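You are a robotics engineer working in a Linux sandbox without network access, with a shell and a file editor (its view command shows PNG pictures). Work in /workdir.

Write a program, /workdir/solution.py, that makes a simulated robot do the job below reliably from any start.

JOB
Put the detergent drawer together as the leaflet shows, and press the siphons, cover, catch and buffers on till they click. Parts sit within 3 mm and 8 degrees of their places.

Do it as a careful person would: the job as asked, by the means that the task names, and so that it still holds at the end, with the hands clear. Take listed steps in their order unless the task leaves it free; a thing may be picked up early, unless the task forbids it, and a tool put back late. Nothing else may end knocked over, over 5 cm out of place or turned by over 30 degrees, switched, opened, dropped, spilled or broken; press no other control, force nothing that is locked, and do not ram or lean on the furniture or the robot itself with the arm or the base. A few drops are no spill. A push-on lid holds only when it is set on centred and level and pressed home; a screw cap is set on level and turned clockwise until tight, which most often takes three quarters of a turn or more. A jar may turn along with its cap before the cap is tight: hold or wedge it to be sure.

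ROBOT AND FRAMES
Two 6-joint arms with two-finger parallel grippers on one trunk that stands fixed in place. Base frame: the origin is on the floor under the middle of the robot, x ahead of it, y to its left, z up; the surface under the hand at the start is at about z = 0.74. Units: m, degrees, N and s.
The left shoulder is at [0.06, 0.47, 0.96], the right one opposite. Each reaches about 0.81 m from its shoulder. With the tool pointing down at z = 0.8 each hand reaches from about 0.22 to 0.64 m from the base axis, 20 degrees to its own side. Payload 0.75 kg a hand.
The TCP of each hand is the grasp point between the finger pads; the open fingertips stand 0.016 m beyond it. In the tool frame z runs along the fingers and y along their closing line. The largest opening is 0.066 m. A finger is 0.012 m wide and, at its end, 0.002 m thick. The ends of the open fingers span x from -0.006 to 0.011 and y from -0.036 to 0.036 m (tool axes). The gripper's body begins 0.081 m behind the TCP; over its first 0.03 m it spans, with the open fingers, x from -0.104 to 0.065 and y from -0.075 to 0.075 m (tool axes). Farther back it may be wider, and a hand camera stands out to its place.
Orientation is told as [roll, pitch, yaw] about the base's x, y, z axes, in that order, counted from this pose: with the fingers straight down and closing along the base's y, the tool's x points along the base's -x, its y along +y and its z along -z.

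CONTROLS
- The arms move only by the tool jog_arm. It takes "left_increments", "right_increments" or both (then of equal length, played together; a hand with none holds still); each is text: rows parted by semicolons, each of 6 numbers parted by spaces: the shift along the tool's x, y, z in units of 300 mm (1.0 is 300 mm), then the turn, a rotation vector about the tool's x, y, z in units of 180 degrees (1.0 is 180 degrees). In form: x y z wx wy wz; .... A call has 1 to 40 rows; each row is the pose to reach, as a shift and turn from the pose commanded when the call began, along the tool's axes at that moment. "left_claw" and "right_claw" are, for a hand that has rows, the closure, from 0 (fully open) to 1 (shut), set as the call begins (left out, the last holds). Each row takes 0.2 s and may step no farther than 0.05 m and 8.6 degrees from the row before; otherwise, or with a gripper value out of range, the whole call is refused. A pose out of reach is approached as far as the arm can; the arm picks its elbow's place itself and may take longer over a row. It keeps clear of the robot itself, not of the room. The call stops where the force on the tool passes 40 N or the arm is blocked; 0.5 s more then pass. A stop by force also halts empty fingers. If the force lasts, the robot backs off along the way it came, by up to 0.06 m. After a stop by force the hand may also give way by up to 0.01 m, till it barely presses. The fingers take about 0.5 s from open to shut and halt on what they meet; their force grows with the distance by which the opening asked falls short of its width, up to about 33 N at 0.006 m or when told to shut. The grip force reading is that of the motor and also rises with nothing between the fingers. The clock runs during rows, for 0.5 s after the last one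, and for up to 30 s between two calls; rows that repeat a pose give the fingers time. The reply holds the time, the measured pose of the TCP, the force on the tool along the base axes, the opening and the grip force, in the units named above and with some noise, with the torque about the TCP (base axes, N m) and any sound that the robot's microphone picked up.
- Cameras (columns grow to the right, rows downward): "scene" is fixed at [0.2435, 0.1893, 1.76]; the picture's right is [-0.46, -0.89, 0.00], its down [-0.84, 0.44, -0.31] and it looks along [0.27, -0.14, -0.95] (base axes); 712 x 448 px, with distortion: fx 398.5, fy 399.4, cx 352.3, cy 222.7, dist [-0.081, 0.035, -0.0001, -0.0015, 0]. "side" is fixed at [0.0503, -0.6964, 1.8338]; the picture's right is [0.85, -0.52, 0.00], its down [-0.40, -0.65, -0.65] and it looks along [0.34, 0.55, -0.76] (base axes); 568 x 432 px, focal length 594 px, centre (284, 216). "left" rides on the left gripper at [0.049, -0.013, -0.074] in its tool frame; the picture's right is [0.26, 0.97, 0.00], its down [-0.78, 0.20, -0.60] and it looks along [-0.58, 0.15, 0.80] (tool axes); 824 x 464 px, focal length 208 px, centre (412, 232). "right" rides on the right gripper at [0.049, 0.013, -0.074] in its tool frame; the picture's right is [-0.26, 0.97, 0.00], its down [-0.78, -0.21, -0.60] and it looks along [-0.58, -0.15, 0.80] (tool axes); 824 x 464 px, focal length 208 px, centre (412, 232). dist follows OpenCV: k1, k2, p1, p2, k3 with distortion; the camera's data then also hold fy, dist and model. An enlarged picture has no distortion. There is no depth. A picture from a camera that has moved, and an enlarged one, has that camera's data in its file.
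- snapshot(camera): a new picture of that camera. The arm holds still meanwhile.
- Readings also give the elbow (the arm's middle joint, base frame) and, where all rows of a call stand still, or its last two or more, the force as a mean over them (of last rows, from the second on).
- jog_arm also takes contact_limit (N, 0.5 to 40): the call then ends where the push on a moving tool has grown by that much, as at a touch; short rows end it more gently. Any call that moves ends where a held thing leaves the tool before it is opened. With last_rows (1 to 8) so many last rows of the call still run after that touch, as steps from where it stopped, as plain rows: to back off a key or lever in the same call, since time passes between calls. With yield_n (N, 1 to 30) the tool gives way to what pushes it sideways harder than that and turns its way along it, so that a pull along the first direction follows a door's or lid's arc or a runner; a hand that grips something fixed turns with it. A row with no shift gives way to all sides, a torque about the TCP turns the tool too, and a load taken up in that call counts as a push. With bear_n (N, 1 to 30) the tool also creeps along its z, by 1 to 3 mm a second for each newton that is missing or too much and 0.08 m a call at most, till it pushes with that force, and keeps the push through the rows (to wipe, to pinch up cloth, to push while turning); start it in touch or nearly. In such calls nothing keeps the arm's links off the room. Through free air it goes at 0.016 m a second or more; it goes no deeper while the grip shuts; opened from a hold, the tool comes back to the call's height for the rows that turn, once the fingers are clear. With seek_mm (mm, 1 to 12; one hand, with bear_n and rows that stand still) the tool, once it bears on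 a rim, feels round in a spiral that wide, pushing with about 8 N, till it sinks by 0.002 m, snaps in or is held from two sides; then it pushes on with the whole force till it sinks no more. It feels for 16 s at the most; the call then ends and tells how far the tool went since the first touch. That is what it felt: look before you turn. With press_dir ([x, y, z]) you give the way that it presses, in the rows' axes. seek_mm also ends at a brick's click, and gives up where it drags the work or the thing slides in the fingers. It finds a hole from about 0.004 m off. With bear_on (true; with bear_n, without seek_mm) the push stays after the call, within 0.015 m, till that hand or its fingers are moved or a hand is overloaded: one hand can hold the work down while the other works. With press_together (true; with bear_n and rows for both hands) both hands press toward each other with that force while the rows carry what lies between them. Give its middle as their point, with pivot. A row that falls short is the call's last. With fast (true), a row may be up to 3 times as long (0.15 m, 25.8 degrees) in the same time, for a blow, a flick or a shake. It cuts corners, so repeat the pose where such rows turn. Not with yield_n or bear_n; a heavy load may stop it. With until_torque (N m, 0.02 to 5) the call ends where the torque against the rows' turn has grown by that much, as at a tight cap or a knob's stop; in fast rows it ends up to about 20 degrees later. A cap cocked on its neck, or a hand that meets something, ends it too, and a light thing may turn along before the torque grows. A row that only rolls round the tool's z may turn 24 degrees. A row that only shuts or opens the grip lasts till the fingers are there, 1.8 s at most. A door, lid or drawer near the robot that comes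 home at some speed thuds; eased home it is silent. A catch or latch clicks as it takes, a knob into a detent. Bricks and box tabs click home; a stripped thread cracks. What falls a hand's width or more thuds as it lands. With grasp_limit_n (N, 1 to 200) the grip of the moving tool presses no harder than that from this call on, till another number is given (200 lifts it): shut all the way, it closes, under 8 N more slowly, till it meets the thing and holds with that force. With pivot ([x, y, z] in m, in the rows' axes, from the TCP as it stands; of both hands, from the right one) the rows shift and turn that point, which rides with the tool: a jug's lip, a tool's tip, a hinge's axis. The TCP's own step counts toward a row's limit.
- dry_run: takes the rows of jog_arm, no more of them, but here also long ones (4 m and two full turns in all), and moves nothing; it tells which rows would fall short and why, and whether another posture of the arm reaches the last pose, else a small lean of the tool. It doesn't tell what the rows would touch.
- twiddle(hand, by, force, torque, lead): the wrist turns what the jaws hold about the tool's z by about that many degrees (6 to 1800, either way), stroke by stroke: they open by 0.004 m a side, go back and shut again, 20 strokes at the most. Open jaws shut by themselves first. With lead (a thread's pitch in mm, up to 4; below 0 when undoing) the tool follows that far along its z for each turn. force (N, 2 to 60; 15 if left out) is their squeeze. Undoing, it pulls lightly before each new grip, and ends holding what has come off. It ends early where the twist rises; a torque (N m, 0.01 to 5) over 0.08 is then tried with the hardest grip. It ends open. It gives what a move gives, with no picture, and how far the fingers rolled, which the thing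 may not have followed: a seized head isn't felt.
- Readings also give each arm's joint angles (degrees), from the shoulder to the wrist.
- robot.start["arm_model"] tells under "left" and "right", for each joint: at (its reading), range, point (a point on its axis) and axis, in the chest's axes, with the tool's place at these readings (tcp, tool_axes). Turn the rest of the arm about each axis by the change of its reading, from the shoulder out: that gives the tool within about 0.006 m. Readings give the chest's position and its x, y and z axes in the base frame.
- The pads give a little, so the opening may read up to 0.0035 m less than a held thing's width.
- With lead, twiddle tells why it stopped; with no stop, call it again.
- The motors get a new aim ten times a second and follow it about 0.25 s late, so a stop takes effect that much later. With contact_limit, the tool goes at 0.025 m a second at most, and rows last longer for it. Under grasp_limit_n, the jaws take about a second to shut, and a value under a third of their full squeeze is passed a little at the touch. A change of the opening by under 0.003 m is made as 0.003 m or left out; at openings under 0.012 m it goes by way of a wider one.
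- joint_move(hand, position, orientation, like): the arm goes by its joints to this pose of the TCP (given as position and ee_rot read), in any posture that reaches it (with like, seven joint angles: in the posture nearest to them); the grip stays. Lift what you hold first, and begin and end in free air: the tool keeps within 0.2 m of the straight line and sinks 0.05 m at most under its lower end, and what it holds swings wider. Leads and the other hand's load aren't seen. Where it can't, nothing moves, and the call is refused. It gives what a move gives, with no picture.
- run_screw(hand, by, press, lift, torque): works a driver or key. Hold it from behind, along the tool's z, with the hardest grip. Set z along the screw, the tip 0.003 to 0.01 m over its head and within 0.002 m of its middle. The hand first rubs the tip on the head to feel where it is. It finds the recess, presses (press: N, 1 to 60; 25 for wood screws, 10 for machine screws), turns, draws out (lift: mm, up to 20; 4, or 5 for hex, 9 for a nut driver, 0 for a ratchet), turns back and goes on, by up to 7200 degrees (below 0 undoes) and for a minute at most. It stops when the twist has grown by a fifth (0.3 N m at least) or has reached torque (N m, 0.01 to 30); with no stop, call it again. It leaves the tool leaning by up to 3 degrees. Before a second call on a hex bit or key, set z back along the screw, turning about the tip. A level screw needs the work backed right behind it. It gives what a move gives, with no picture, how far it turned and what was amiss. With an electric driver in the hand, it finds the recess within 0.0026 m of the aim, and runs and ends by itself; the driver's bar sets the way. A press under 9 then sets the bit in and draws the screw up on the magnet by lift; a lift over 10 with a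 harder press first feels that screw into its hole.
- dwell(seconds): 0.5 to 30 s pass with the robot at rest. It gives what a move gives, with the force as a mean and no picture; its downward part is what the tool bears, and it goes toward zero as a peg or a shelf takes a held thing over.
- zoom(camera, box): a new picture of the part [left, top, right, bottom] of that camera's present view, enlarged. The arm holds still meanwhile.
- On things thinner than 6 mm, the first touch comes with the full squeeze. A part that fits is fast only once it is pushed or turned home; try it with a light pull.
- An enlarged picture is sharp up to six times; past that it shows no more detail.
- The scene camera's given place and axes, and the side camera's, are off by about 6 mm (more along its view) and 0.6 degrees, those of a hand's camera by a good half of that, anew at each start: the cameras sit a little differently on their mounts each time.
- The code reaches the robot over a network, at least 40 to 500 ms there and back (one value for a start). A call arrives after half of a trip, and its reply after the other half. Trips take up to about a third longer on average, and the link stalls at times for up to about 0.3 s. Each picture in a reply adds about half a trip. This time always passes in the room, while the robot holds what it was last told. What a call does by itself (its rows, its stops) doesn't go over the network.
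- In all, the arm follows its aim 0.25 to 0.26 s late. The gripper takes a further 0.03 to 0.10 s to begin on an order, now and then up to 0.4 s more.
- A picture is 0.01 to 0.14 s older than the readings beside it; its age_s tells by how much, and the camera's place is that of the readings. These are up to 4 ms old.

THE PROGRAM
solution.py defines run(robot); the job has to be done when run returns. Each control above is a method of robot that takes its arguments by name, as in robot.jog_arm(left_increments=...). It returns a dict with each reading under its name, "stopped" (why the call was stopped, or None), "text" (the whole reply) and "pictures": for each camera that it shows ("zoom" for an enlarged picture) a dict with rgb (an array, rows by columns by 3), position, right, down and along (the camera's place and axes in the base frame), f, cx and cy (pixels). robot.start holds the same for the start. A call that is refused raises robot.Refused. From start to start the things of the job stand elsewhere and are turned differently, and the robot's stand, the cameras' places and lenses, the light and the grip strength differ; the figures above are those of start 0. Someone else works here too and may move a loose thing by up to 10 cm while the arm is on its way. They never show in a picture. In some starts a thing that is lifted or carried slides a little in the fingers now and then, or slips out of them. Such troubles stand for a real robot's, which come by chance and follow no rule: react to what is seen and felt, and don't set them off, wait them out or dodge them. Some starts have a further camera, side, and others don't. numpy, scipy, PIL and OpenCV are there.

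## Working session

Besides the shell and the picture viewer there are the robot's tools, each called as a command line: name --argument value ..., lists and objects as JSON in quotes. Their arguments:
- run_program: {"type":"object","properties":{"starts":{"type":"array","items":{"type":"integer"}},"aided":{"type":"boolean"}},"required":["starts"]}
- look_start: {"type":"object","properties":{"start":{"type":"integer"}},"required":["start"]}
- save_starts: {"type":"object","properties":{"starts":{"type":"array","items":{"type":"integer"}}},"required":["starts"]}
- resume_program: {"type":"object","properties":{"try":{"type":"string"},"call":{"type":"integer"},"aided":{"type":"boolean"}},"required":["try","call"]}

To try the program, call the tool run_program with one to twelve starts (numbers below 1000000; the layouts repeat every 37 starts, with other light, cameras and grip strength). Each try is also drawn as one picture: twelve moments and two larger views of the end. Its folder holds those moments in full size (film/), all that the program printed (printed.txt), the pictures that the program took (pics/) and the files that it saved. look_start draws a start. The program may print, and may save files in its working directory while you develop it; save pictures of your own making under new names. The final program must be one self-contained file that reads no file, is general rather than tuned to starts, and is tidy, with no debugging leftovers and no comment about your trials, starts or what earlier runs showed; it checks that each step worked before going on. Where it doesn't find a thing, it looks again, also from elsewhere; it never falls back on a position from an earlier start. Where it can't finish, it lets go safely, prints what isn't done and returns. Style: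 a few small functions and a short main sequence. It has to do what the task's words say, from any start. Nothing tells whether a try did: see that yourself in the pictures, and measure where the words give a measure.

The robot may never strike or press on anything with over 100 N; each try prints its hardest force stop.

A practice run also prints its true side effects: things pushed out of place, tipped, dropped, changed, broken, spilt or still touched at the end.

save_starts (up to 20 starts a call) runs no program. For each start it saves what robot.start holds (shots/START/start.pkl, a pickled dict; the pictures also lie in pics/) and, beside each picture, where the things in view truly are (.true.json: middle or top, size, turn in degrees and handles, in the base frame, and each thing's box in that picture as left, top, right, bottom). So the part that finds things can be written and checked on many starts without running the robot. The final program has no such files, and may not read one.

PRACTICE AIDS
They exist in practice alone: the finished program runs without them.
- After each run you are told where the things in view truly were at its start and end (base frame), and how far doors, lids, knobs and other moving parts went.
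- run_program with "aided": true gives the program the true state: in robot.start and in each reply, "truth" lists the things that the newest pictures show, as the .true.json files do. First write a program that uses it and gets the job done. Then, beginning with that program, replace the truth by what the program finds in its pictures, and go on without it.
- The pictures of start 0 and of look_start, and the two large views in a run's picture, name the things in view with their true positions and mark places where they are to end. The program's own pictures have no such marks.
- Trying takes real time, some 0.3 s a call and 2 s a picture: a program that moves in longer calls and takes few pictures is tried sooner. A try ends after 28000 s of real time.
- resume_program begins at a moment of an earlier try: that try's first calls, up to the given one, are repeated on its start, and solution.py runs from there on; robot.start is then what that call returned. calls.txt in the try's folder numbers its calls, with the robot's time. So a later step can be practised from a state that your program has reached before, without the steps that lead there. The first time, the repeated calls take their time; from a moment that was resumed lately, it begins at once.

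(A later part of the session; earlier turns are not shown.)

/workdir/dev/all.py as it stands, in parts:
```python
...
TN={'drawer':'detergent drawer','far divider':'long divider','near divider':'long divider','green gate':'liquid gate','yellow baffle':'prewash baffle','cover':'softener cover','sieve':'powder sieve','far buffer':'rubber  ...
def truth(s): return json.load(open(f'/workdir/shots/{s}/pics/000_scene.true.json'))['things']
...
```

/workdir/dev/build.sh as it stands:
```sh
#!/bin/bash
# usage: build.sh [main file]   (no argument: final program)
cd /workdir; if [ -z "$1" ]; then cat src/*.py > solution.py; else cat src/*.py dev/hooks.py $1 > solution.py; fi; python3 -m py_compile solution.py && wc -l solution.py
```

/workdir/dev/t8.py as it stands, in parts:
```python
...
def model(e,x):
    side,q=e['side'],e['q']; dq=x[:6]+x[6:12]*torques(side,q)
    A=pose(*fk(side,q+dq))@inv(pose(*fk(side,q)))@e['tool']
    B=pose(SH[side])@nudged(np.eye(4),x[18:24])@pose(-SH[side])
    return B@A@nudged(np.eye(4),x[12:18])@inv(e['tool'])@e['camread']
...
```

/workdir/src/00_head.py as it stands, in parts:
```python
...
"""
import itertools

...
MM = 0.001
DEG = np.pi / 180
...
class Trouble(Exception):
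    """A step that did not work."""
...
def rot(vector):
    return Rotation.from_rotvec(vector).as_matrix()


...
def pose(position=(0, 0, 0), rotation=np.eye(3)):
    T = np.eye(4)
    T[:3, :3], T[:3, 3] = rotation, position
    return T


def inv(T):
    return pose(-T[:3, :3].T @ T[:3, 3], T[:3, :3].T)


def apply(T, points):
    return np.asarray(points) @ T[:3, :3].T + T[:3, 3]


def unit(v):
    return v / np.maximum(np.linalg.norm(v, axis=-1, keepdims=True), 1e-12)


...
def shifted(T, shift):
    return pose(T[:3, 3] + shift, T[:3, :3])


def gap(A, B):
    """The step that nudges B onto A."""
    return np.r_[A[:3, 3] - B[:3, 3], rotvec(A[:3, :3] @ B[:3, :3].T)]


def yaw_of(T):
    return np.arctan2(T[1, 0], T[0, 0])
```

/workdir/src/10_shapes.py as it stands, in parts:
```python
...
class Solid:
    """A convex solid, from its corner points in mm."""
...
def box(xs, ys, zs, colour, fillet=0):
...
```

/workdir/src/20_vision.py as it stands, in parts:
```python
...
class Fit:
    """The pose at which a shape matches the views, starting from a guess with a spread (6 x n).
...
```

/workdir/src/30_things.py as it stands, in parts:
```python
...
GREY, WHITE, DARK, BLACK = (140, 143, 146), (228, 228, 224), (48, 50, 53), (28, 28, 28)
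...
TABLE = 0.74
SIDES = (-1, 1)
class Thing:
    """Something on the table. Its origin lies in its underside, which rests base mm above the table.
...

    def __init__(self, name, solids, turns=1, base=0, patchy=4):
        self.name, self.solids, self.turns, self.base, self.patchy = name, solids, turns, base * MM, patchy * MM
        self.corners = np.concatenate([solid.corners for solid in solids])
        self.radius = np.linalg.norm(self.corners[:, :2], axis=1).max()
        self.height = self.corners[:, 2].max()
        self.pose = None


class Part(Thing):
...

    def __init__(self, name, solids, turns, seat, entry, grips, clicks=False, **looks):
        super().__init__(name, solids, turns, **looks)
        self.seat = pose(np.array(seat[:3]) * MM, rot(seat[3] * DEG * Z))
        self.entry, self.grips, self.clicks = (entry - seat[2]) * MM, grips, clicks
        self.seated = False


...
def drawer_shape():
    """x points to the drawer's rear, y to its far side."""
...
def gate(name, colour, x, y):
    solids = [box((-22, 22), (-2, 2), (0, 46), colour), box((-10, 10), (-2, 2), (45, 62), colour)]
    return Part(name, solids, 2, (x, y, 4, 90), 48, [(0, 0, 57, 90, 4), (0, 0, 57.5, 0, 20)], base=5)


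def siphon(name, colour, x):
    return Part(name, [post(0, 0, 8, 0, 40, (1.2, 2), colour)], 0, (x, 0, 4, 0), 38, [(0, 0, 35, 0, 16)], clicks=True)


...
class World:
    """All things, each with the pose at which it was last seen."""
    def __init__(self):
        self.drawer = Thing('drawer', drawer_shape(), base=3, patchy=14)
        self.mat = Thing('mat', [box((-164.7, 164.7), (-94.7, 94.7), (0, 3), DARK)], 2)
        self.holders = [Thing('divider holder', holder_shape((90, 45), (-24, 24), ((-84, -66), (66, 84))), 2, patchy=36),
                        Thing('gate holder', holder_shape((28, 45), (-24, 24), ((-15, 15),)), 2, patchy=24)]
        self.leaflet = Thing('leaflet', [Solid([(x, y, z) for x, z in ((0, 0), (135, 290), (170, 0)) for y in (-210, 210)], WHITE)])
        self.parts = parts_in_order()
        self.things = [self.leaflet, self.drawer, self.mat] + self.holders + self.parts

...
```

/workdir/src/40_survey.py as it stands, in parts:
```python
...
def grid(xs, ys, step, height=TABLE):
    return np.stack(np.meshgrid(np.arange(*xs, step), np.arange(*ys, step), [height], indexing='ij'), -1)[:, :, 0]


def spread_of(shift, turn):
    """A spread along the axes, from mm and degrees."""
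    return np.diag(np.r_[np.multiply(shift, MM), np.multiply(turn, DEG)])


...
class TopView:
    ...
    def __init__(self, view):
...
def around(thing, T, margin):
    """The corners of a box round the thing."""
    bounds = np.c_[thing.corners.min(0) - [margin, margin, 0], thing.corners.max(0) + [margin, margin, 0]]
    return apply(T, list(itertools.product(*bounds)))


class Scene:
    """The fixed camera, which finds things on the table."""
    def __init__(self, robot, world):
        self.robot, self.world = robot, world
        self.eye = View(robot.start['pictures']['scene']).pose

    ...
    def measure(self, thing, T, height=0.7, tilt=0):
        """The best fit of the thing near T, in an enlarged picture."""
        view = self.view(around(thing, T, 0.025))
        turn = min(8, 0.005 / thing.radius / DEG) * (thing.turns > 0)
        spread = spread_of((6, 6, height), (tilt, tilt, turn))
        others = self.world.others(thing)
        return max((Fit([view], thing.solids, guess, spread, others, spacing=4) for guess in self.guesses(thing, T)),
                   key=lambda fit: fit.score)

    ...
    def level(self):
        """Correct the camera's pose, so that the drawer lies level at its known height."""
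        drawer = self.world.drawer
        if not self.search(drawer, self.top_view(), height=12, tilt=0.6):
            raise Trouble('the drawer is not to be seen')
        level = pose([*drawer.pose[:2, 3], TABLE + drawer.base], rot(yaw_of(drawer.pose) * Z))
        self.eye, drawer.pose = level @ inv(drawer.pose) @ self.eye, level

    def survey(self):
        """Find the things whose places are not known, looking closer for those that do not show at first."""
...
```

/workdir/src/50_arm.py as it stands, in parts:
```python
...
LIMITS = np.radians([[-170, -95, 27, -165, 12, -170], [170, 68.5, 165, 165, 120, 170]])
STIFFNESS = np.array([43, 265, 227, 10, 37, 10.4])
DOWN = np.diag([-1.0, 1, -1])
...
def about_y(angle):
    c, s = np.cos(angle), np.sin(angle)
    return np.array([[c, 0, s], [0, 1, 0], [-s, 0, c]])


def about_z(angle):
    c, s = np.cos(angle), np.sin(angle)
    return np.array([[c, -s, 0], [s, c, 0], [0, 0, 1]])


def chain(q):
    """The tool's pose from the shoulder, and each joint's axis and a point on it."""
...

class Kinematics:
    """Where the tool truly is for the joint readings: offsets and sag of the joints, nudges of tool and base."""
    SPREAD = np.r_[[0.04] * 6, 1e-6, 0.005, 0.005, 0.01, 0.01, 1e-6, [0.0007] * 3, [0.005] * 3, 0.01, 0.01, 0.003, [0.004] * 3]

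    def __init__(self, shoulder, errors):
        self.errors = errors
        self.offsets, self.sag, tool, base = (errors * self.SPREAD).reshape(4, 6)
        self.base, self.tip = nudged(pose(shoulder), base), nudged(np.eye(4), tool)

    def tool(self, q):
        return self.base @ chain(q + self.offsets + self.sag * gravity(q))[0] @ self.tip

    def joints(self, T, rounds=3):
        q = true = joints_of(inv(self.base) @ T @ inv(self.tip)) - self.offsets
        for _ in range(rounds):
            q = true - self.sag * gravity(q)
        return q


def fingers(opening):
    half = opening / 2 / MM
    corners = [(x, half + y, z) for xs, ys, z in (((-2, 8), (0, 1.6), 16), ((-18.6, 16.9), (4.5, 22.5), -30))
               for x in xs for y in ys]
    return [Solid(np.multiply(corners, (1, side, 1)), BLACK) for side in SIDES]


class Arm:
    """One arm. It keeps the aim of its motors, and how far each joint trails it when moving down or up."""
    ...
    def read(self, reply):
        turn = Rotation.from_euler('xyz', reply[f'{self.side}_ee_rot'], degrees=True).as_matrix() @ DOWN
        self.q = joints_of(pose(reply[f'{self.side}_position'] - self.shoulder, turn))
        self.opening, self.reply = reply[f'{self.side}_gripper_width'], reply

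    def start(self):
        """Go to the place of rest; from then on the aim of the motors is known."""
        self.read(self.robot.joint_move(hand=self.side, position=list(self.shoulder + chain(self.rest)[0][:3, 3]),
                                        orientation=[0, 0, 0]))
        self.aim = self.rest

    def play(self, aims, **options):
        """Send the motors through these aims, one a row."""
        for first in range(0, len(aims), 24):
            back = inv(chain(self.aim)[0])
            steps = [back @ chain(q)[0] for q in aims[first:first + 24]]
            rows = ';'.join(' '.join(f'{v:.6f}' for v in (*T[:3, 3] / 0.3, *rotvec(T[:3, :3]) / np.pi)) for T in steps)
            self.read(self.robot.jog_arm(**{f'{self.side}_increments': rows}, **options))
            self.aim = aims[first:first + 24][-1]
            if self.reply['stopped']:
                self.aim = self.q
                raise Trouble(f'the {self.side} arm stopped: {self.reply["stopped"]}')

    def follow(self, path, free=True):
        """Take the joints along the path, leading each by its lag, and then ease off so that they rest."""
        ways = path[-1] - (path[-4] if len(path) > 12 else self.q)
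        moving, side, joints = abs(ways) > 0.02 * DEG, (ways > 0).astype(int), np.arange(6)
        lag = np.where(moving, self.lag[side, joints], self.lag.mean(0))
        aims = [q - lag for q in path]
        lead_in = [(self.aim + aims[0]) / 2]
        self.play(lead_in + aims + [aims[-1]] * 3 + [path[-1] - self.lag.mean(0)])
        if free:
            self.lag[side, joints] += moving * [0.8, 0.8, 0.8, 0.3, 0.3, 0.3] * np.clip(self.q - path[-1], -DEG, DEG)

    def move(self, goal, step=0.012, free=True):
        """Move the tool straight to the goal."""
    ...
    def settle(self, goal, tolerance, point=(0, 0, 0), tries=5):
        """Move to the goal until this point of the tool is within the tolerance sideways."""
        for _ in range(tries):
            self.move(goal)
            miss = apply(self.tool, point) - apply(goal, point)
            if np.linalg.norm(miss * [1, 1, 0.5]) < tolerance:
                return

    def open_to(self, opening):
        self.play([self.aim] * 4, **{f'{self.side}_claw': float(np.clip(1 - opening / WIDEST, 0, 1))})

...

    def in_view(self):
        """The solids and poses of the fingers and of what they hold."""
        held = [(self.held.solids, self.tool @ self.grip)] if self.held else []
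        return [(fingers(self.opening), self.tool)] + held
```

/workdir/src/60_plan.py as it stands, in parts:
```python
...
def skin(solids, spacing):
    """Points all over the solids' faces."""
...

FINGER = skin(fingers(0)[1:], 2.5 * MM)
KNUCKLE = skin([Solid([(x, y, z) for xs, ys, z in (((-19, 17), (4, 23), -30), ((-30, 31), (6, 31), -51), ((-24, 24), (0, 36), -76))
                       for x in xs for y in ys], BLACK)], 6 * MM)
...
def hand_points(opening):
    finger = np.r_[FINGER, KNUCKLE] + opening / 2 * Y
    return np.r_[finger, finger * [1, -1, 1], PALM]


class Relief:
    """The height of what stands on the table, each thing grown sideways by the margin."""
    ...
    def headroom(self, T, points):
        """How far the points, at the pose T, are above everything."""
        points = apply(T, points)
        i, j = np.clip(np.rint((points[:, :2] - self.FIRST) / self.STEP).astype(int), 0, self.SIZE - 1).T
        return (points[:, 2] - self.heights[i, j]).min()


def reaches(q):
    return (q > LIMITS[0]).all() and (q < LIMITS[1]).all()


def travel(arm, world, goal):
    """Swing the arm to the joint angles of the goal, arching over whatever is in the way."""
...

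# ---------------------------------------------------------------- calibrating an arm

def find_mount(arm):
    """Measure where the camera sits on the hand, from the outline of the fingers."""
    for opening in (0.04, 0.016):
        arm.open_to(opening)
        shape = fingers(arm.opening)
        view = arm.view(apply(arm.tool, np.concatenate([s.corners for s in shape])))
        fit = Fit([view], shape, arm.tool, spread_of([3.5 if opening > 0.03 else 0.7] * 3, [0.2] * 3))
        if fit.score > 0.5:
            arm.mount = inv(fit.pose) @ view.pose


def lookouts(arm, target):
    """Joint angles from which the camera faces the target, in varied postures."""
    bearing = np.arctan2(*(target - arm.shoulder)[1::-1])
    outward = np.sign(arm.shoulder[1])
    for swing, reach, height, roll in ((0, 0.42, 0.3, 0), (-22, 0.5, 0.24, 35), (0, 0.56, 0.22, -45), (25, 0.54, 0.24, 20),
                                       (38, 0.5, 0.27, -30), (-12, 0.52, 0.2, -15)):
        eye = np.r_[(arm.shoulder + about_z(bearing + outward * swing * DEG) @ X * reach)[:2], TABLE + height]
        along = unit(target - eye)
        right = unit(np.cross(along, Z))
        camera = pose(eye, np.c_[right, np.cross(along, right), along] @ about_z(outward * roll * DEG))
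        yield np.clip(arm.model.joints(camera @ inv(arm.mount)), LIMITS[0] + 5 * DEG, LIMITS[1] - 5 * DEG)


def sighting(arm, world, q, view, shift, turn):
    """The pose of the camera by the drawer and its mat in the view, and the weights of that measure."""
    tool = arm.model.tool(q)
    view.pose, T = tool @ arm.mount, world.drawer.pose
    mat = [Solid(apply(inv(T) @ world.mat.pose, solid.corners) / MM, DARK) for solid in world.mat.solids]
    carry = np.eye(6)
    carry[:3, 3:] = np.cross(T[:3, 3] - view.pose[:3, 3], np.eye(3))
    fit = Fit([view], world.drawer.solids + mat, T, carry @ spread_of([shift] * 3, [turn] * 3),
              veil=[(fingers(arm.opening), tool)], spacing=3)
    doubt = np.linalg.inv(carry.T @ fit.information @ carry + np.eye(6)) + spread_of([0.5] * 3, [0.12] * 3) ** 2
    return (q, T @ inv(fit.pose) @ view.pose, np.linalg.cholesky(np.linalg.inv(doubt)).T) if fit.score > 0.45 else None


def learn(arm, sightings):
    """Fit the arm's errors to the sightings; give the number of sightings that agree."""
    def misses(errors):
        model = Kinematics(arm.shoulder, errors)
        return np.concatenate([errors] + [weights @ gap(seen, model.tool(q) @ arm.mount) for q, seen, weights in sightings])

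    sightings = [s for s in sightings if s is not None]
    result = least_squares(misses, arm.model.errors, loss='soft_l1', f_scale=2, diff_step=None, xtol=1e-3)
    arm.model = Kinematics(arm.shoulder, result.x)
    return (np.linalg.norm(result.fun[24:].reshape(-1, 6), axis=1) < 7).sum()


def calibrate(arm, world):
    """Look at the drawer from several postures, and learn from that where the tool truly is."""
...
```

```bash
cd /workdir
python3 - <<'EOF'
p='/workdir/src/50_arm.py'; s=open(p).read()
s=s.replace('''    return [Solid(np.multiply(corners, (1, side, 1)), BLACK) for side in SIDES]
''','''    return [Solid(np.multiply(corners, (1, side, 1)), BLACK, sharp=False) for side in SIDES]


def knuckles(opening):
    """The fingers' roots, with some room to spare."""
    half = opening / 2 / MM
    corners = [(x, half + y, z) for xs, ys, z in (((-20, 18), (4, 24), -29), ((-31, 32), (5, 32), -51), ((-24, 24), (0, 36), -76))
               for x in xs for y in ys]
    return [Solid(np.multiply(corners, (1, side, 1)), BLACK) for side in SIDES]
''')
s=s.replace('''        """Send the motors through these aims, one a row."""
''','''        """Send the motors through these aims, one a row unless that is too long a step."""
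        aims = [q for a, b in zip([self.aim] + aims, aims) for q in np.linspace(a, b, rows_for(a, b) + 1)[1:]]
''')
s=s.replace('''class Kinematics:''','''def rows_for(a, b):
    step = gap(chain(b)[0], chain(a)[0])
    return int(max(np.linalg.norm(step[:3]) / 0.044, np.linalg.norm(step[3:]) / (7.4 * DEG))) + 1


class Kinematics:''')
s=s.replace('''        lead_in = [(self.aim + aims[0]) / 2]
        self.play(lead_in + aims +''','''        self.play(aims +''')
s=s.replace('''    def open_to(self, opening):''','''    def relax(self):
        """Aim at where the arm is, so that it pushes on nothing."""
        self.play([self.q - self.lag.mean(0)] * 2)

    def push(self, point, force):
        """Push with this point of the tool, by the springs of the joints; tell whether something clicked."""
        T, axes, points = chain(self.q)
        torques = np.cross(axes, apply(T, point) - points) @ force
        aim = self.q - self.lag[(torques > 0).astype(int), np.arange(6)] + torques / STIFFNESS
        self.play(list(np.linspace(self.aim, aim, 4)[1:]) + [aim] * 2)
        return 'click' in self.reply['text']

    def open_to(self, opening):''')
s=s[:s.index('    def in_view(self):')]+'''    def fit(self, view, solids, guess, spread, others=()):
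        """Fit solids in a view from the hand, in which the fingers hide part of the scene."""
        return Fit([view], solids, guess, spread, [(fingers(self.opening), self.tool), *others],
                   veil=[(knuckles(self.opening), self.tool)], spacing=4)
'''
open(p,'w').write(s)

p='/workdir/src/60_plan.py'; s=open(p).read()
a=s.index('KNUCKLE = '); b=s.index('PALM = ')
s=s[:a]+s[b:]
s=s.replace('FINGER = skin(fingers(0)[1:], 2.5 * MM)','FINGER = np.r_[skin(fingers(0)[1:], 2.5 * MM), skin(knuckles(0)[1:], 6 * MM)]')
s=s.replace('np.r_[FINGER, KNUCKLE] + opening','FINGER + opening')
s=s.replace('''        fit = Fit([view], shape, arm.tool, spread_of([3.5 if opening > 0.03 else 0.7] * 3, [0.2] * 3))''','''        fit = Fit([view], shape, arm.tool, spread_of([4 if opening > 0.03 else 1] * 3, [0.2] * 3),
                  veil=[(knuckles(arm.opening), arm.tool)])''')
a=s.index('    for swing, reach, height, roll in'); b=s.index('def sighting')
s=s[:a]+'''    for swing, reach, height, lean, roll, twist in ((0, 0.44, 0.2, 8, 0, 0), (-18, 0.52, 0.15, 25, 15, 20), (-3, 0.58, 0.14, 12, -20, -25),
                                                    (15, 0.56, 0.15, 30, 0, 10), (28, 0.5, 0.17, 10, 20, -15),
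                                                    (8, 0.5, 0.13, -5, -10, 30)):
        place = np.r_[(arm.shoulder + about_z(bearing + outward * swing * DEG) @ X * reach)[:2], TABLE + height]
        heading = np.arctan2(*(target - place)[1::-1]) + outward * twist * DEG
        turn = about_z(heading) @ about_y(-lean * DEG) @ rot(outward * roll * DEG * X) @ DOWN
        yield np.clip(arm.model.joints(pose(place, turn)), LIMITS[0] + 5 * DEG, LIMITS[1] - 5 * DEG)


'''+s[b:]
s=s.replace('''veil=[(fingers(arm.opening), tool)], spacing=3)''','''veil=[(fingers(arm.opening) + knuckles(arm.opening), tool)], spacing=3)''')
s=s.replace(", diff_step=None","")
a=s.index('\n# ---------------------------------------------------------------- calibrating')
open('/workdir/src/70_calibrate.py','w').write(s[a:])
s=s[:a]+'''
# ---------------------------------------------------------------- choosing grasps

PINCH = np.array([2.5, 0, 8]) * MM
CLEAR = TABLE + 0.08
Plan = collections.namedtuple('Plan', 'cost arm grasp width start end')


def grasps(part):
    """Poses of the tool on the part, each with the width between the fingers and a cost."""
    for rank, (x, y, z, yaw, width) in enumerate(part.grips):
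        for flip, lean in itertools.product((-90, 90), range(-48, 49, 4)):
            turn = about_z((yaw + flip) * DEG) @ about_y(lean * DEG) @ DOWN
            yield pose(np.array([x, y, z]) * MM - turn @ PINCH, turn), width * MM, abs(lean) / 10 + 0.5 * rank


def alike(part, T):
    """The poses in which the part looks as it does at T."""
    count = part.turns or 24
    return [T @ pose(rotation=about_z(2 * np.pi * k / count)) for k in range(count)]


def opening_for(width, spare):
    return max(width + spare, 0.0135)


def raised(T, points):
    """T lifted till its points are clear of everything on the table."""
    return shifted(T, max(CLEAR - apply(T, points)[:, 2].min(), 0.03) * Z)


def strain(arm, relief, tool, points, rise):
    """How awkward it is to bring the tool straight down from rise above its pose; inf if it cannot be done."""
    q = arm.model.joints(tool, 1)
    if not reaches(q) or not reaches(arm.model.joints(shifted(tool, rise * Z), 1)):
        return np.inf
    if relief.headroom(tool, points) < 0.001:
        return np.inf
    _, shoulder, elbow, roll, pitch, twist = np.degrees(q)
    return (max(42 - elbow, 0) + max(shoulder - 62, 0) + max(25 - pitch, 0)) / 6 + abs(roll) / 60 + (twist / 110) ** 2


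def plan_move(arms, world, part, start, end, early=0):
    """The easiest way for one of the arms to take the part at start and let it go early above end, or None."""
    here, there = (Relief(world.others(part) + [(part.solids, T)], 2 * MM) for T in (start, shifted(end, early * Z)))
    plans = []
    for arm, (grasp, width, cost) in itertools.product(arms, grasps(part)):
        ends = []
        for relief, poses, spare, lift in ((here, alike(part, start)[:1 if part.turns else None], 0.012, 0),
                                           (there, alike(part, end), 0.007, early)):
            points = hand_points(opening_for(width, spare))
            ends.append(min(((strain(arm, relief, shifted(T @ grasp, lift * Z), points, CLEAR - T[2, 3] - lift), T) for T in poses),
                            key=lambda pair: pair[0]))
            if ends[-1][0] == np.inf:
                break
        else:
            plans.append(Plan(cost + ends[0][0] + ends[1][0], arm, grasp, width, ends[0][1], ends[1][1]))
    return min(plans, key=lambda plan: plan.cost, default=None)
'''
open(p,'w').write(s)

p='/workdir/src/00_head.py'; s=open(p).read()
s=s.replace('import itertools','import collections\nimport itertools'); open(p,'w').write(s)
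p='/workdir/src/40_survey.py'; s=open(p).read()
s=s.replace('key=lambda fit: fit.score)','key=lambda fit: fit.score * fit.count)'); open(p,'w').write(s)
p='/workdir/src/30_things.py'; s=open(p).read()
s=s.replace("self.drawer = Thing('drawer', drawer_shape(), base=3, patchy=14)","self.drawer = Thing('drawer', drawer_shape(), [(x, -68.7, 44, 90, 2.6) for x in (-5, -25, 45)], base=3, patchy=14)")
s=s.replace("def __init__(self, name, solids, turns=1, base=0, patchy=4):","def __init__(self, name, solids, grips=(), turns=1, base=0, patchy=4):")
s=s.replace("self.name, self.solids, self.turns, self.base, self.patchy = name, solids, turns, base * MM, patchy * MM","self.name, self.solids, self.grips, self.turns = name, solids, grips, turns\n        self.base, self.patchy = base * MM, patchy * MM")
s=s.replace("super().__init__(name, solids, turns, **looks)","super().__init__(name, solids, grips, turns, **looks)")
s=s.replace("self.entry, self.grips, self.clicks = (entry - seat[2]) * MM, grips, clicks","self.entry, self.clicks = (entry - seat[2]) * MM, clicks")
s=s.replace("DARK)], 2)","DARK)], turns=2)").replace("), 2, patchy=","), turns=2, patchy=")
s=s.replace("(0, 0, 57.5, 0, 20)","(0, 0, 58.5, 0, 20)")
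open(p,'w').write(s)
EOF
cat > src/80_skills.py <<'EOF'

# ---------------------------------------------------------------- handling the parts

TIP = np.array([[x, 0, 16] for x in (-2, 8)]) * MM
SHIFTS = np.array([(0, 0), (0, 0), (1.3, 0), (-1.3, 0), (0, 1.3), (0, -1.3), (2.5, 0), (-2.5, 0), (1.3, 1.3), (-1.3, -1.3),
                   (1.3, -1.3), (-1.3, 1.3)]) * MM


def look_at(arm, world, thing, spread, view=None):
    """Measure the thing's pose with the hand's camera."""
    view = view or arm.view(around(thing, thing.pose, 0.02))
    held = [(arm.held.solids, arm.tool @ arm.grip)] if arm.held else []
    guess, shift = thing.pose, np.eye(4)
    for narrowing in (1, 0.5):
        others = [(solids, shift @ T) for solids, T in world.others(thing, arm.held)]
        fit = arm.fit(view, thing.solids, guess, spread * narrowing, others + held)
        guess, shift = fit.pose, fit.pose @ inv(thing.pose)
    if fit.score < 0.4 or fit.count < 12:
        raise Trouble(f'the {thing.name} is not where it was')
    world.put(thing, fit.pose)


def look_at_grip(arm, world, shift=2, turn=3):
    """Measure how the held part sits between the fingers."""
    part, tool = arm.held, arm.tool
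    T = tool @ arm.grip
    spread = np.kron(np.eye(2), tool[:3, :3]) @ spread_of((shift, 0.5, shift), (0.7, turn, 1.5))
    spread[:3, 3:] = np.cross(spread[3:, 3:].T, T[:3, 3] - apply(tool, PINCH)).T
    fit = arm.fit(arm.view(around(part, T, 0.008), 6), part.solids, T, spread, world.others(part))
    if fit.score < 0.3:
        raise Trouble(f'the {part.name} is not in the fingers as it should be')
    arm.grip = inv(tool) @ fit.pose


def take_hold(arm, world, thing, plan):
    """Close the fingers on the thing, and check its width between them."""
    thing.pose = plan.start
    arm.open_to(opening_for(plan.width, 0.012))
    travel(arm, world, arm.model.joints(raised(thing.pose @ plan.grasp, TIP)))
    look_at(arm, world, thing, spread_of((4, 4, 1.5), (0.3, 0.3, 3 * (thing.turns > 0))))
    goal = thing.pose @ plan.grasp
    arm.settle(shifted(goal, 0.016 * Z), 2 * MM)
    arm.settle(goal, 0.8 * MM)
    arm.open_to(0)
    if not plan.width - 4 * MM < arm.opening < plan.width + 2 * MM or arm.opening < 0.5 * MM:
        raise Trouble(f'the fingers did not close on the {thing.name}')
    arm.held, arm.grip = thing, inv(plan.grasp)


def pick(arm, world, part, plan):
    take_hold(arm, world, part, plan)
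    arm.move(raised(arm.tool, apply(arm.grip, part.corners)), free=False)
    look_at_grip(arm, world)


def let_go(arm, world, width):
    """Open the fingers and lift them straight off."""
    arm.relax()
    world.put(arm.held, arm.tool @ arm.grip)
    arm.held = None
    arm.open_to(opening_for(width, 0.007))
    arm.move(raised(arm.tool, TIP))


def enter(arm, world, part, seat):
    """Bring the held part over its seat in the drawer, and lower it into its guides."""
    drawer = world.drawer

    def tool_at(height, shift=(0, 0, 0)):
        return shifted(drawer.pose @ shifted(seat, height * Z) @ inv(arm.grip), shift)

    travel(arm, world, arm.model.joints(raised(tool_at(0), apply(arm.grip, part.corners))))
    look_at(arm, world, drawer, spread_of((4, 4, 2), (0.7, 0.7, 1.5)), arm.view())
    arm.move(tool_at(part.entry + 0.009))
    for ahead, across in SHIFTS:
        look_at_grip(arm, world, 1, 1.5)
        look_at(arm, world, drawer, spread_of((2, 2, 1.5), (0.5, 0.5, 0.7)), arm.view())
        forward = unit((arm.tool @ arm.mount)[:3, 2] * [1, 1, 0])
        shift = ahead * forward + across * np.cross(Z, forward)
        arm.settle(tool_at(part.entry + 0.004, shift), 0.6 * MM, arm.grip[:3, 3])
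        arm.move(tool_at(part.entry - 0.008, shift), step=0.003, free=False)
        depth = part.entry - (inv(drawer.pose @ seat) @ arm.tool @ arm.grip)[2, 3]
        log('  tap', (inv(drawer.pose @ seat) @ arm.tool @ arm.grip)[:3, 3] * 1e3, 'depth %.1f' % (depth * 1e3))
        if depth > 0.0035:
            return
        arm.move(tool_at(part.entry + 0.009), free=False)
    raise Trouble(f'the {part.name} does not go into its guides')


def lower(arm, world, T, height):
    """Lower the held part along the drawer's upright till it is so high above the pose T."""
    up = world.drawer.pose[:3, 2]
    above = (apply(arm.tool, arm.grip[:3, 3]) - T[:3, 3]) @ up
    arm.move(shifted(arm.tool, (height - above) * up), step=0.006, free=False)


def slide_drawer(arms, world, goal):
    """Take the drawer by its near wall and slide it to the goal."""
    drawer = world.drawer
    plan = plan_move(arms, world, drawer, drawer.pose, goal)
    if plan is None:
        raise Trouble('the drawer cannot be reached')
    arm = plan.arm
    take_hold(arm, world, drawer, plan)
    lag = arm.lag.copy()
    end = goal @ plan.grasp
    arm.move(pose([*arm.tool[:2, 3], end[2, 3] + 0.002], arm.tool[:3, :3]), free=False)
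    arm.move(shifted(end, 0.002 * Z), step=0.008, free=False)
    arm.settle(shifted(end, 0.002 * Z), 4 * MM, tries=3)
    arm.lag = lag
    arm.move(shifted(arm.tool, -0.005 * Z), free=False)
    let_go(arm, world, plan.width)
    travel(arm, world, arm.rest)
EOF
python3 - <<'EOF'
p='/workdir/src/30_things.py'; s=open(p).read()
s+='''
    def put(self, thing, T):
        """Note a thing's new pose; the parts that sit in the drawer go with it."""
        for part in self.parts if thing is self.drawer else ():
            if part.seated:
                part.pose = T @ inv(thing.pose) @ part.pose
        thing.pose = T
'''
open(p,'w').write(s)
EOF
cat > dev/p1.py <<'EOF'
exec(open('dev/all.py').read())
def log(*a): pass
class Rb: pass
def setup(s):
    r=Rb(); r.start=pickle.load(open(f'shots/{s}/start.pkl','rb')); arms=[Arm(r,x) for x in ('left','right')]; W=World(); L=truth(s); used=[]
    for th in [W.drawer]+W.parts:
        t=[t for t in L if t['name']==TN.get(th.name,th.name) and not any(t is u for u in used)][0]; used.append(t)
        R=about_z(t['yaw']*DEG); c=(th.corners.min(0)+th.corners.max(0))/2; th.pose=pose(np.array(t['centre'])-R@c,R)
    W.mat.pose=shifted(W.drawer.pose,-0.003*Z)
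    return arms,W
if __name__=='__main__':
  for s in map(int,sys.argv[1:]):
    try: arms,W=setup(s)
    except IndexError: print(s,'hidden'); continue
    t0=time.time(); goal=shifted(W.drawer.pose,-0.14*X); out=[]
    def d(p):
        if p is None: return 'NONE'
        return '%s%+d/%.0f'%(p.arm.side[0],round(np.degrees(np.arcsin(p.grasp[2,0]))),p.cost)
    out.append('drag '+d(plan_move(arms,W,W.drawer,W.drawer.pose,goal))); W.drawer.pose=goal
    for p in W.parts:
        end=W.drawer.pose@p.seat; pl=plan_move(arms,W,p,p.pose,end,0.012*('siphon' in p.name)); out.append(p.name[:5]+' '+d(pl)); p.pose=end
    print(s,' '.join(out),'%.0fs'%(time.time()-t0))
EOF
python3 dev/p1.py 0 1 2 3 4 5 6 7 8 9 10 11
```

```text
0 drag l-8/2 far d l+0/2 near  l+0/0 green r-24/4 yello r-40/6 pink  r-20/4 blue  r+0/0 cover r+0/1 sieve r-8/1 far b NONE near  r+0/0 catch r+0/0 front l+0/0 8s
1 drag r+0/0 far d NONE near  l-8/3 green r-24/5 yello r-40/7 pink  r+0/0 blue  r+0/0 cover r+0/1 sieve r-36/6 far b r+0/0 near  r+0/0 catch r+0/1 front l-4/2 9s
2 drag l-8/2 far d l+0/2 near  l+0/0 green r-24/4 yello r-40/6 pink  r-28/5 blue  r-4/0 cover r+0/1 sieve r-8/1 far b NONE near  r+0/0 catch r+0/1 front l+0/0 8s
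3 drag l-8/2 far d l+0/2 near  l+0/0 green r-20/4 yello r-36/6 pink  r-28/4 blue  r+0/0 cover r+0/1 sieve r-4/1 far b r+0/0 near  r+0/0 catch r+0/1 front l+0/0 8s
4 drag r+0/0 far d l-32/10 near  l-8/3 green r-20/3 yello r-36/6 pink  r+0/0 blue  r+0/0 cover r+0/1 sieve r-16/2 far b r+0/0 near  r+0/0 catch r+0/1 front l+0/0 9s
5 drag l-8/2 far d l+0/2 near  l+0/0 green r-20/4 yello r-36/6 pink  r-28/4 blue  r-4/0 cover r+0/1 sieve r-8/1 far b r+0/0 near  r+0/0 catch r+0/0 front l+0/0 8s
6 drag r+0/0 far d NONE near  l-8/3 green r-16/3 yello r-32/5 pink  r+0/0 blue  r+0/0 cover r+0/1 sieve r-24/3 far b r+0/0 near  r+0/0 catch r+0/1 front l+0/0 10s
7 drag r+0/0 far d l+16/5 near  l-8/3 green r-4/1 yello r-16/3 pink  r+0/0 blue  r-32/6 cover r+0/1 sieve r+0/0 far b r+0/0 near  r+0/0 catch r+0/1 front l+0/0 9s
8 drag l-8/2 far d l+0/2 near  l+0/0 green r-12/2 yello r-24/4 pink  r-28/5 blue  r+0/0 cover r+0/1 sieve r-4/1 far b r+0/0 near  r+0/0 catch r+0/1 front l+0/0 8s
9 drag l-8/2 far d l+0/2 near  l+0/0 green r-20/3 yello r-32/5 pink  r-20/4 blue  r+0/0 cover NONE sieve r-40/6 far b r+0/0 near  r+0/0 catch r+0/1 front l+0/0 8s
10 drag r+0/0 far d NONE near  l-8/3 green r-20/4 yello r-36/6 pink  r+0/0 blue  r+0/0 cover r+0/1 sieve r-16/3 far b NONE near  r+0/0 catch r+0/0 front l-4/1 7s
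11 drag l-8/2 far d l+0/2 near  l+0/0 green r-12/2 yello r-24/4 pink  r-20/4 blue  r+0/0 cover r+0/1 sieve r-8/1 far b r-4/1 near  r+0/0 catch r+0/1 front l+0/0 8s
```

```bash
cd /workdir && cat >> src/80_skills.py <<'EOF'


def set_down(arm, world, plan):
    """Stand the held part on the table."""
    part = arm.held
    travel(arm, world, arm.model.joints(raised(plan.end @ inv(arm.grip), apply(arm.grip, part.corners))))
    look_at_grip(arm, world, 1, 1.5)
    arm.settle(shifted(plan.end, 0.008 * Z) @ inv(arm.grip), 2 * MM)
    arm.move(shifted(plan.end, -0.003 * Z) @ inv(arm.grip), step=0.003, free=False)
    let_go(arm, world, plan.width)
    part.pose = plan.end


def free_places(world, part, reserved=()):
    """Poses for the part on bare table, those in easiest reach first."""
    relief = Relief(world.others(part) + list(reserved), part.radius + 0.028)
    places = grid((0.33, 0.56), (-0.44, 0.45), 0.02).reshape(-1, 3)
    places = [p for p in places if relief.headroom(np.eye(4), [p]) > -0.001]
    places.sort(key=lambda p: abs(p[0] - 0.42) + 0.5 * abs(p[1] - 0.3 * np.sign(part.pose[1, 3])))
    yaws = [yaw_of(world.drawer.pose @ part.seat), yaw_of(part.pose), yaw_of(part.pose) + np.pi / 2][:3 if part.turns else 1]
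    return [pose(p, about_z(yaw)) for p in places[:12:3] for yaw in yaws]


def carry(arms, world, plan, part):
    """Rest the other arm, and pick the part up by the plan."""
    for arm in arms:
        if arm is not plan.arm and abs(arm.q - arm.rest).max() > 5 * DEG:
            travel(arm, world, arm.rest)
    pick(plan.arm, world, part, plan)


def clear_way(arms, world, goal):
    """Set aside the parts that stand where the drawer is to slide."""
    drawer = world.drawer
    lane = [([box((-150, 150), (-90, 90), (0, 50), WHITE)], shifted(goal, (drawer.pose - goal)[:3, 3] * k)) for k in (0, 0.5, 1)]
    relief = Relief(lane, 8 * MM)
    for part in world.parts:
        if not part.seated and relief.headroom(part.pose, part.corners) < -0.01:
            plans = (plan_move(arms, world, part, part.pose, T) for T in free_places(world, part, lane))
            plan = next(filter(None, plans))
            carry(arms, world, plan, part)
            set_down(plan.arm, world, plan)


def plan_seating(arms, world, part, start):
    return plan_move(arms, world, part, start, world.drawer.pose @ part.seat, part.early)


def install(arm, world, part, plan):
    """Put the held part into the drawer."""
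    seat = inv(world.drawer.pose) @ plan.end
    enter(arm, world, part, seat)
    lower(arm, world, world.drawer.pose @ seat, part.early or -0.002)
    log('  lowered', gap(arm.tool @ arm.grip, world.drawer.pose @ seat) * [1e3, 1e3, 1e3, 57, 57, 57])
    if part.clicks and not part.early:
        for force in (5, 10, 15, 20, 25, 30):
            clicked = arm.push(arm.grip[:3, 3], -force * world.drawer.pose[:3, 2])
            log('  push', force, clicked, arm.reply[arm.side + '_force'], gap(arm.tool @ arm.grip, world.drawer.pose @ seat) * [1e3, 1e3, 1e3, 57, 57, 57])
            if clicked:
                log(arm.reply['text'][-200:])
                break
    let_go(arm, world, plan.width)
    part.pose, part.seated = world.drawer.pose @ seat, True


def assemble(arms, world, part):
    plan = plan_seating(arms, world, part, part.pose)
    if plan is None:
        slot = [world.drawer.pose @ other.seat for other in world.parts if other is not part and other.grips == part.grips
                and other.base and not other.seated]
        for via in slot + free_places(world, part):
            first = plan_seating(arms, world, part, via) and plan_move(arms, world, part, part.pose, via)
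            if first:
                carry(arms, world, first, part)
                if any(via is T for T in slot):
                    install(first.arm, world, part, first)
                    part.seated = False
                else:
                    set_down(first.arm, world, first)
                break
        plan = plan_seating(arms, world, part, part.pose)
    log('PLAN', part.name, plan.arm.side, 'cost %.1f' % plan.cost, 'lean %.0f' % np.degrees(np.arcsin(plan.grasp[2, 0])), plan.grasp[:3, 3] * 1e3, plan.width)
    carry(arms, world, plan, part)
    install(plan.arm, world, part, plan)
EOF
python3 - <<'EOF'
p='/workdir/src/30_things.py'; s=open(p).read()
s=s.replace("grips, clicks=False, **looks):","grips, clicks=False, early=0, **looks):")
s=s.replace("self.entry, self.clicks = (entry - seat[2]) * MM, clicks","self.entry, self.clicks, self.early = (entry - seat[2]) * MM, clicks, early * MM")
s=s.replace("[(0, 0, 35, 0, 16)], clicks=True)","[(0, 0, 35, 0, 16)], clicks=True, early=12)")
open(p,'w').write(s)
EOF
cat >> dev/hooks.py <<'EOF'
class Proxy:
    """Counts calls; keeps the first start for resumed runs."""
    def __init__(self, robot, start=None): self.robot = robot; self.start = start or robot.start; self.Refused = robot.Refused; self.n = 0
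    def __getattr__(self, k):
        if k.startswith('__'): raise AttributeError(k)
        def call(**kw):
            self.n += 1; r = getattr(self.robot, k)(**kw)
            if r.get('stopped'): log('STOPPED', r['stopped'])
            extra = [l for l in r['text'].split('\n') if l and not l.startswith(('left_', 'right_', 'time_s', 'chest'))]
            if extra and k == 'jog_arm': log('TEXT', extra)
            return r
        return call
def checkpoint(name, robot, world, scene, arms):
    st = dict(n=robot.n, start=robot.start, things={t.name: (t.pose, getattr(t, 'seated', None)) for t in world.things}, eye=scene.eye,
              arms=[{k: v for k, v in a.__dict__.items() if k not in ('robot', 'model', 'held')} | {'errors': a.model.errors} for a in arms])
    pickle.dump(st, open('cp_%s.pkl' % name.replace(' ', '_'), 'wb')); log('CHECKPOINT', name, 'call', robot.n)
def restore(path, real):
    st = pickle.load(open(path, 'rb')); robot = Proxy(real, st['start']); robot.n = st['n']; world = World(); scene = Scene(robot, world); scene.eye = st['eye']
    for t in world.things: t.pose, t.seated = st['things'][t.name]
    arms = [Arm(robot, s) for s in ('left', 'right')]
    for a, d in zip(arms, st['arms']): e = d.pop('errors'); a.__dict__.update(d); a.model = Kinematics(a.shoulder, e)
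    return robot, world, scene, arms
EOF
cat > dev/m2.py <<'EOF'
RESUME = None
def run(real):
    if RESUME: robot, world, scene, arms = restore(RESUME, real)
    else:
        robot = Proxy(real); world = World(); scene = Scene(robot, world); arms = [Arm(robot, s) for s in ('left', 'right')]
        for a in arms: a.start()
        scene.level(); scene.survey()
        print('missing', [t.name for t in world.things if t.pose is None])
        for a in arms: calibrate(a, world)
        checkpoint('cal', robot, world, scene, arms)
    try:
        if world.drawer.pose[0, 3] > world.mat.pose[0, 3] - 0.05:
            goal = shifted(world.drawer.pose, -0.14 * world.drawer.pose[:3, 1])
            clear_way(arms, world, goal); slide_drawer(arms, world, goal)
            fit = scene.measure(world.drawer, world.drawer.pose, 2, 1.5); world.put(world.drawer, fit.pose)
            checkpoint('drag', robot, world, scene, arms)
        for part in world.parts:
            if not part.seated:
                assemble(arms, world, part); checkpoint(part.name, robot, world, scene, arms)
    except Trouble as t:
        print('TROUBLE', t); log(traceback.format_exc())
    print('real %.0f' % (time.time() - _T0), [p.name for p in world.parts if p.seated])
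EOF
dev/build.sh dev/m2.py
```

```text
1307 solution.py
```

run_program --starts '[3,4]'

```text
start 3: the program ran to its end; ended at 328 s after 172 calls; force stops 0; side effects: none; picture: runs/018_start3/film.png
truly, at the start (base frame, m): long divider middle [0.541, 0.298, 0.768], turned -8.0 degrees; long divider middle [0.535, 0.251, 0.768], turned -8.0 degrees; liquid gate middle [0.641, -0.191, 0.776], turned -94.0 degrees; prewash baffle middle [0.689, -0.195, 0.776], turned -94.0 degrees; powder sieve middle [0.641, -0.336, 0.771], turned -112.0 degrees; drawer front middle [0.612, 0.414, 0.77], turned -81.0 degrees; blue siphon middle [0.556, -0.182, 0.76], turned -110.0 degrees; pink siphon middle [0.593, -0.233, 0.76], turned -76.0 degrees; softener cover middle [0.557, -0.312, 0.749], turned -84.0 degrees; rubber buffer middle [0.462, -0.192, 0.748], turned -105.0 degrees; rubber buffer middle [0.458, -0.273, 0.748], turned -128.0 degrees; release catch middle [0.484, -0.319, 0.749], turned -68.0 degrees; detergent drawer middle [0.55, 0.018, 0.773], turned -90.0 degrees; divider holder middle [0.538, 0.277, 0.748], turned -98.0 degrees
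truly, at the end (base frame, m): long divider middle [0.386, 0.001, 0.791], turned -80.0 degrees; long divider middle [0.431, 0.006, 0.769], turned 100.0 degrees; liquid gate middle [0.366, -0.008, 0.776], turned 5.0 degrees; prewash baffle middle [0.681, -0.195, 0.776], turned -94.0 degrees; powder sieve middle [0.641, -0.336, 0.771], turned -112.0 degrees; drawer front middle [0.612, 0.414, 0.77], turned -81.0 degrees; blue siphon middle [0.556, -0.182, 0.76], turned -110.0 degrees; pink siphon middle [0.593, -0.233, 0.76], turned -76.0 degrees; softener cover middle [0.557, -0.312, 0.749], turned -84.0 degrees; rubber buffer middle [0.462, -0.192, 0.748], turned -105.0 degrees; rubber buffer middle [0.458, -0.273, 0.748], turned -128.0 degrees; release catch middle [0.484, -0.319, 0.749], turned -68.0 degrees; gate holder middle [0.66, -0.194, 0.748], turned -94.0 degrees; detergent drawer middle [0.409, 0.002, 0.772], turned -80.0 degrees; leaflet middle [0.817, 0.13, 0.873], turned -93.0 degrees
missing []
TROUBLE the yellow baffle is not where it was
real 460 ['far divider', 'near divider', 'green gate']

start 4: the program ran to its end; ended at 427 s after 225 calls; force stops 1, the hardest at 40 N; side effects: sd gate is still touched; picture: runs/018_start4/film.png
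truly, at the start (base frame, m): long divider middle [0.507, 0.186, 0.768], turned 12.0 degrees; long divider middle [0.517, 0.139, 0.768], turned 12.0 degrees; liquid gate middle [0.683, -0.29, 0.776], turned -57.0 degrees; prewash baffle middle [0.723, -0.264, 0.776], turned -57.0 degrees; powder sieve middle [0.685, -0.394, 0.771], turned -56.0 degrees; drawer front middle [0.466, 0.298, 0.77], turned -68.0 degrees; blue siphon middle [0.558, -0.293, 0.76], turned -81.0 degrees; pink siphon middle [0.445, -0.36, 0.76], turned -113.0 degrees; softener cover middle [0.605, -0.353, 0.749], turned -89.0 degrees; rubber buffer middle [0.386, -0.262, 0.748], turned -120.0 degrees; rubber buffer middle [0.532, -0.339, 0.748], turned -112.0 degrees; release catch middle [0.43, -0.407, 0.749], turned -101.0 degrees; divider holder middle [0.512, 0.165, 0.748], turned -78.0 degrees; detergent drawer middle [0.55, -0.082, 0.773], turned -90.0 degrees; gate holder middle [0.703, -0.277, 0.748], turned -57.0 degrees
truly, at the end (base frame, m): long divider middle [0.44, -0.091, 0.77], turned 90.0 degrees; long divider middle [0.397, -0.082, 0.792], turned -88.0 degrees; liquid gate middle [0.373, -0.106, 0.831], turned 1.0 degrees; prewash baffle middle [0.717, -0.267, 0.776], turned -57.0 degrees; powder sieve middle [0.685, -0.394, 0.771], turned -56.0 degrees; drawer front middle [0.466, 0.298, 0.77], turned -68.0 degrees; blue siphon middle [0.558, -0.293, 0.76], turned -81.0 degrees; pink siphon middle [0.445, -0.36, 0.76], turned -113.0 degrees; softener cover middle [0.605, -0.353, 0.749], turned -89.0 degrees; rubber buffer middle [0.386, -0.262, 0.748], turned -120.0 degrees; rubber buffer middle [0.532, -0.339, 0.748], turned -112.0 degrees; release catch middle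 [0.43, -0.407, 0.749], turned -101.0 degrees; detergent drawer middle [0.417, -0.093, 0.772], turned -90.0 degrees; divider holder middle [0.51, 0.169, 0.748], turned -78.0 degrees; gate holder middle [0.697, -0.28, 0.748], turned -57.0 degrees
missing []
TROUBLE the right arm stopped: stopped in row 3 (right hand): the force on the tool passed its limit at 40 N (the readings are from after the stop); the commanded pose is now the measured one
real 597 ['far divider', 'near divider']
```

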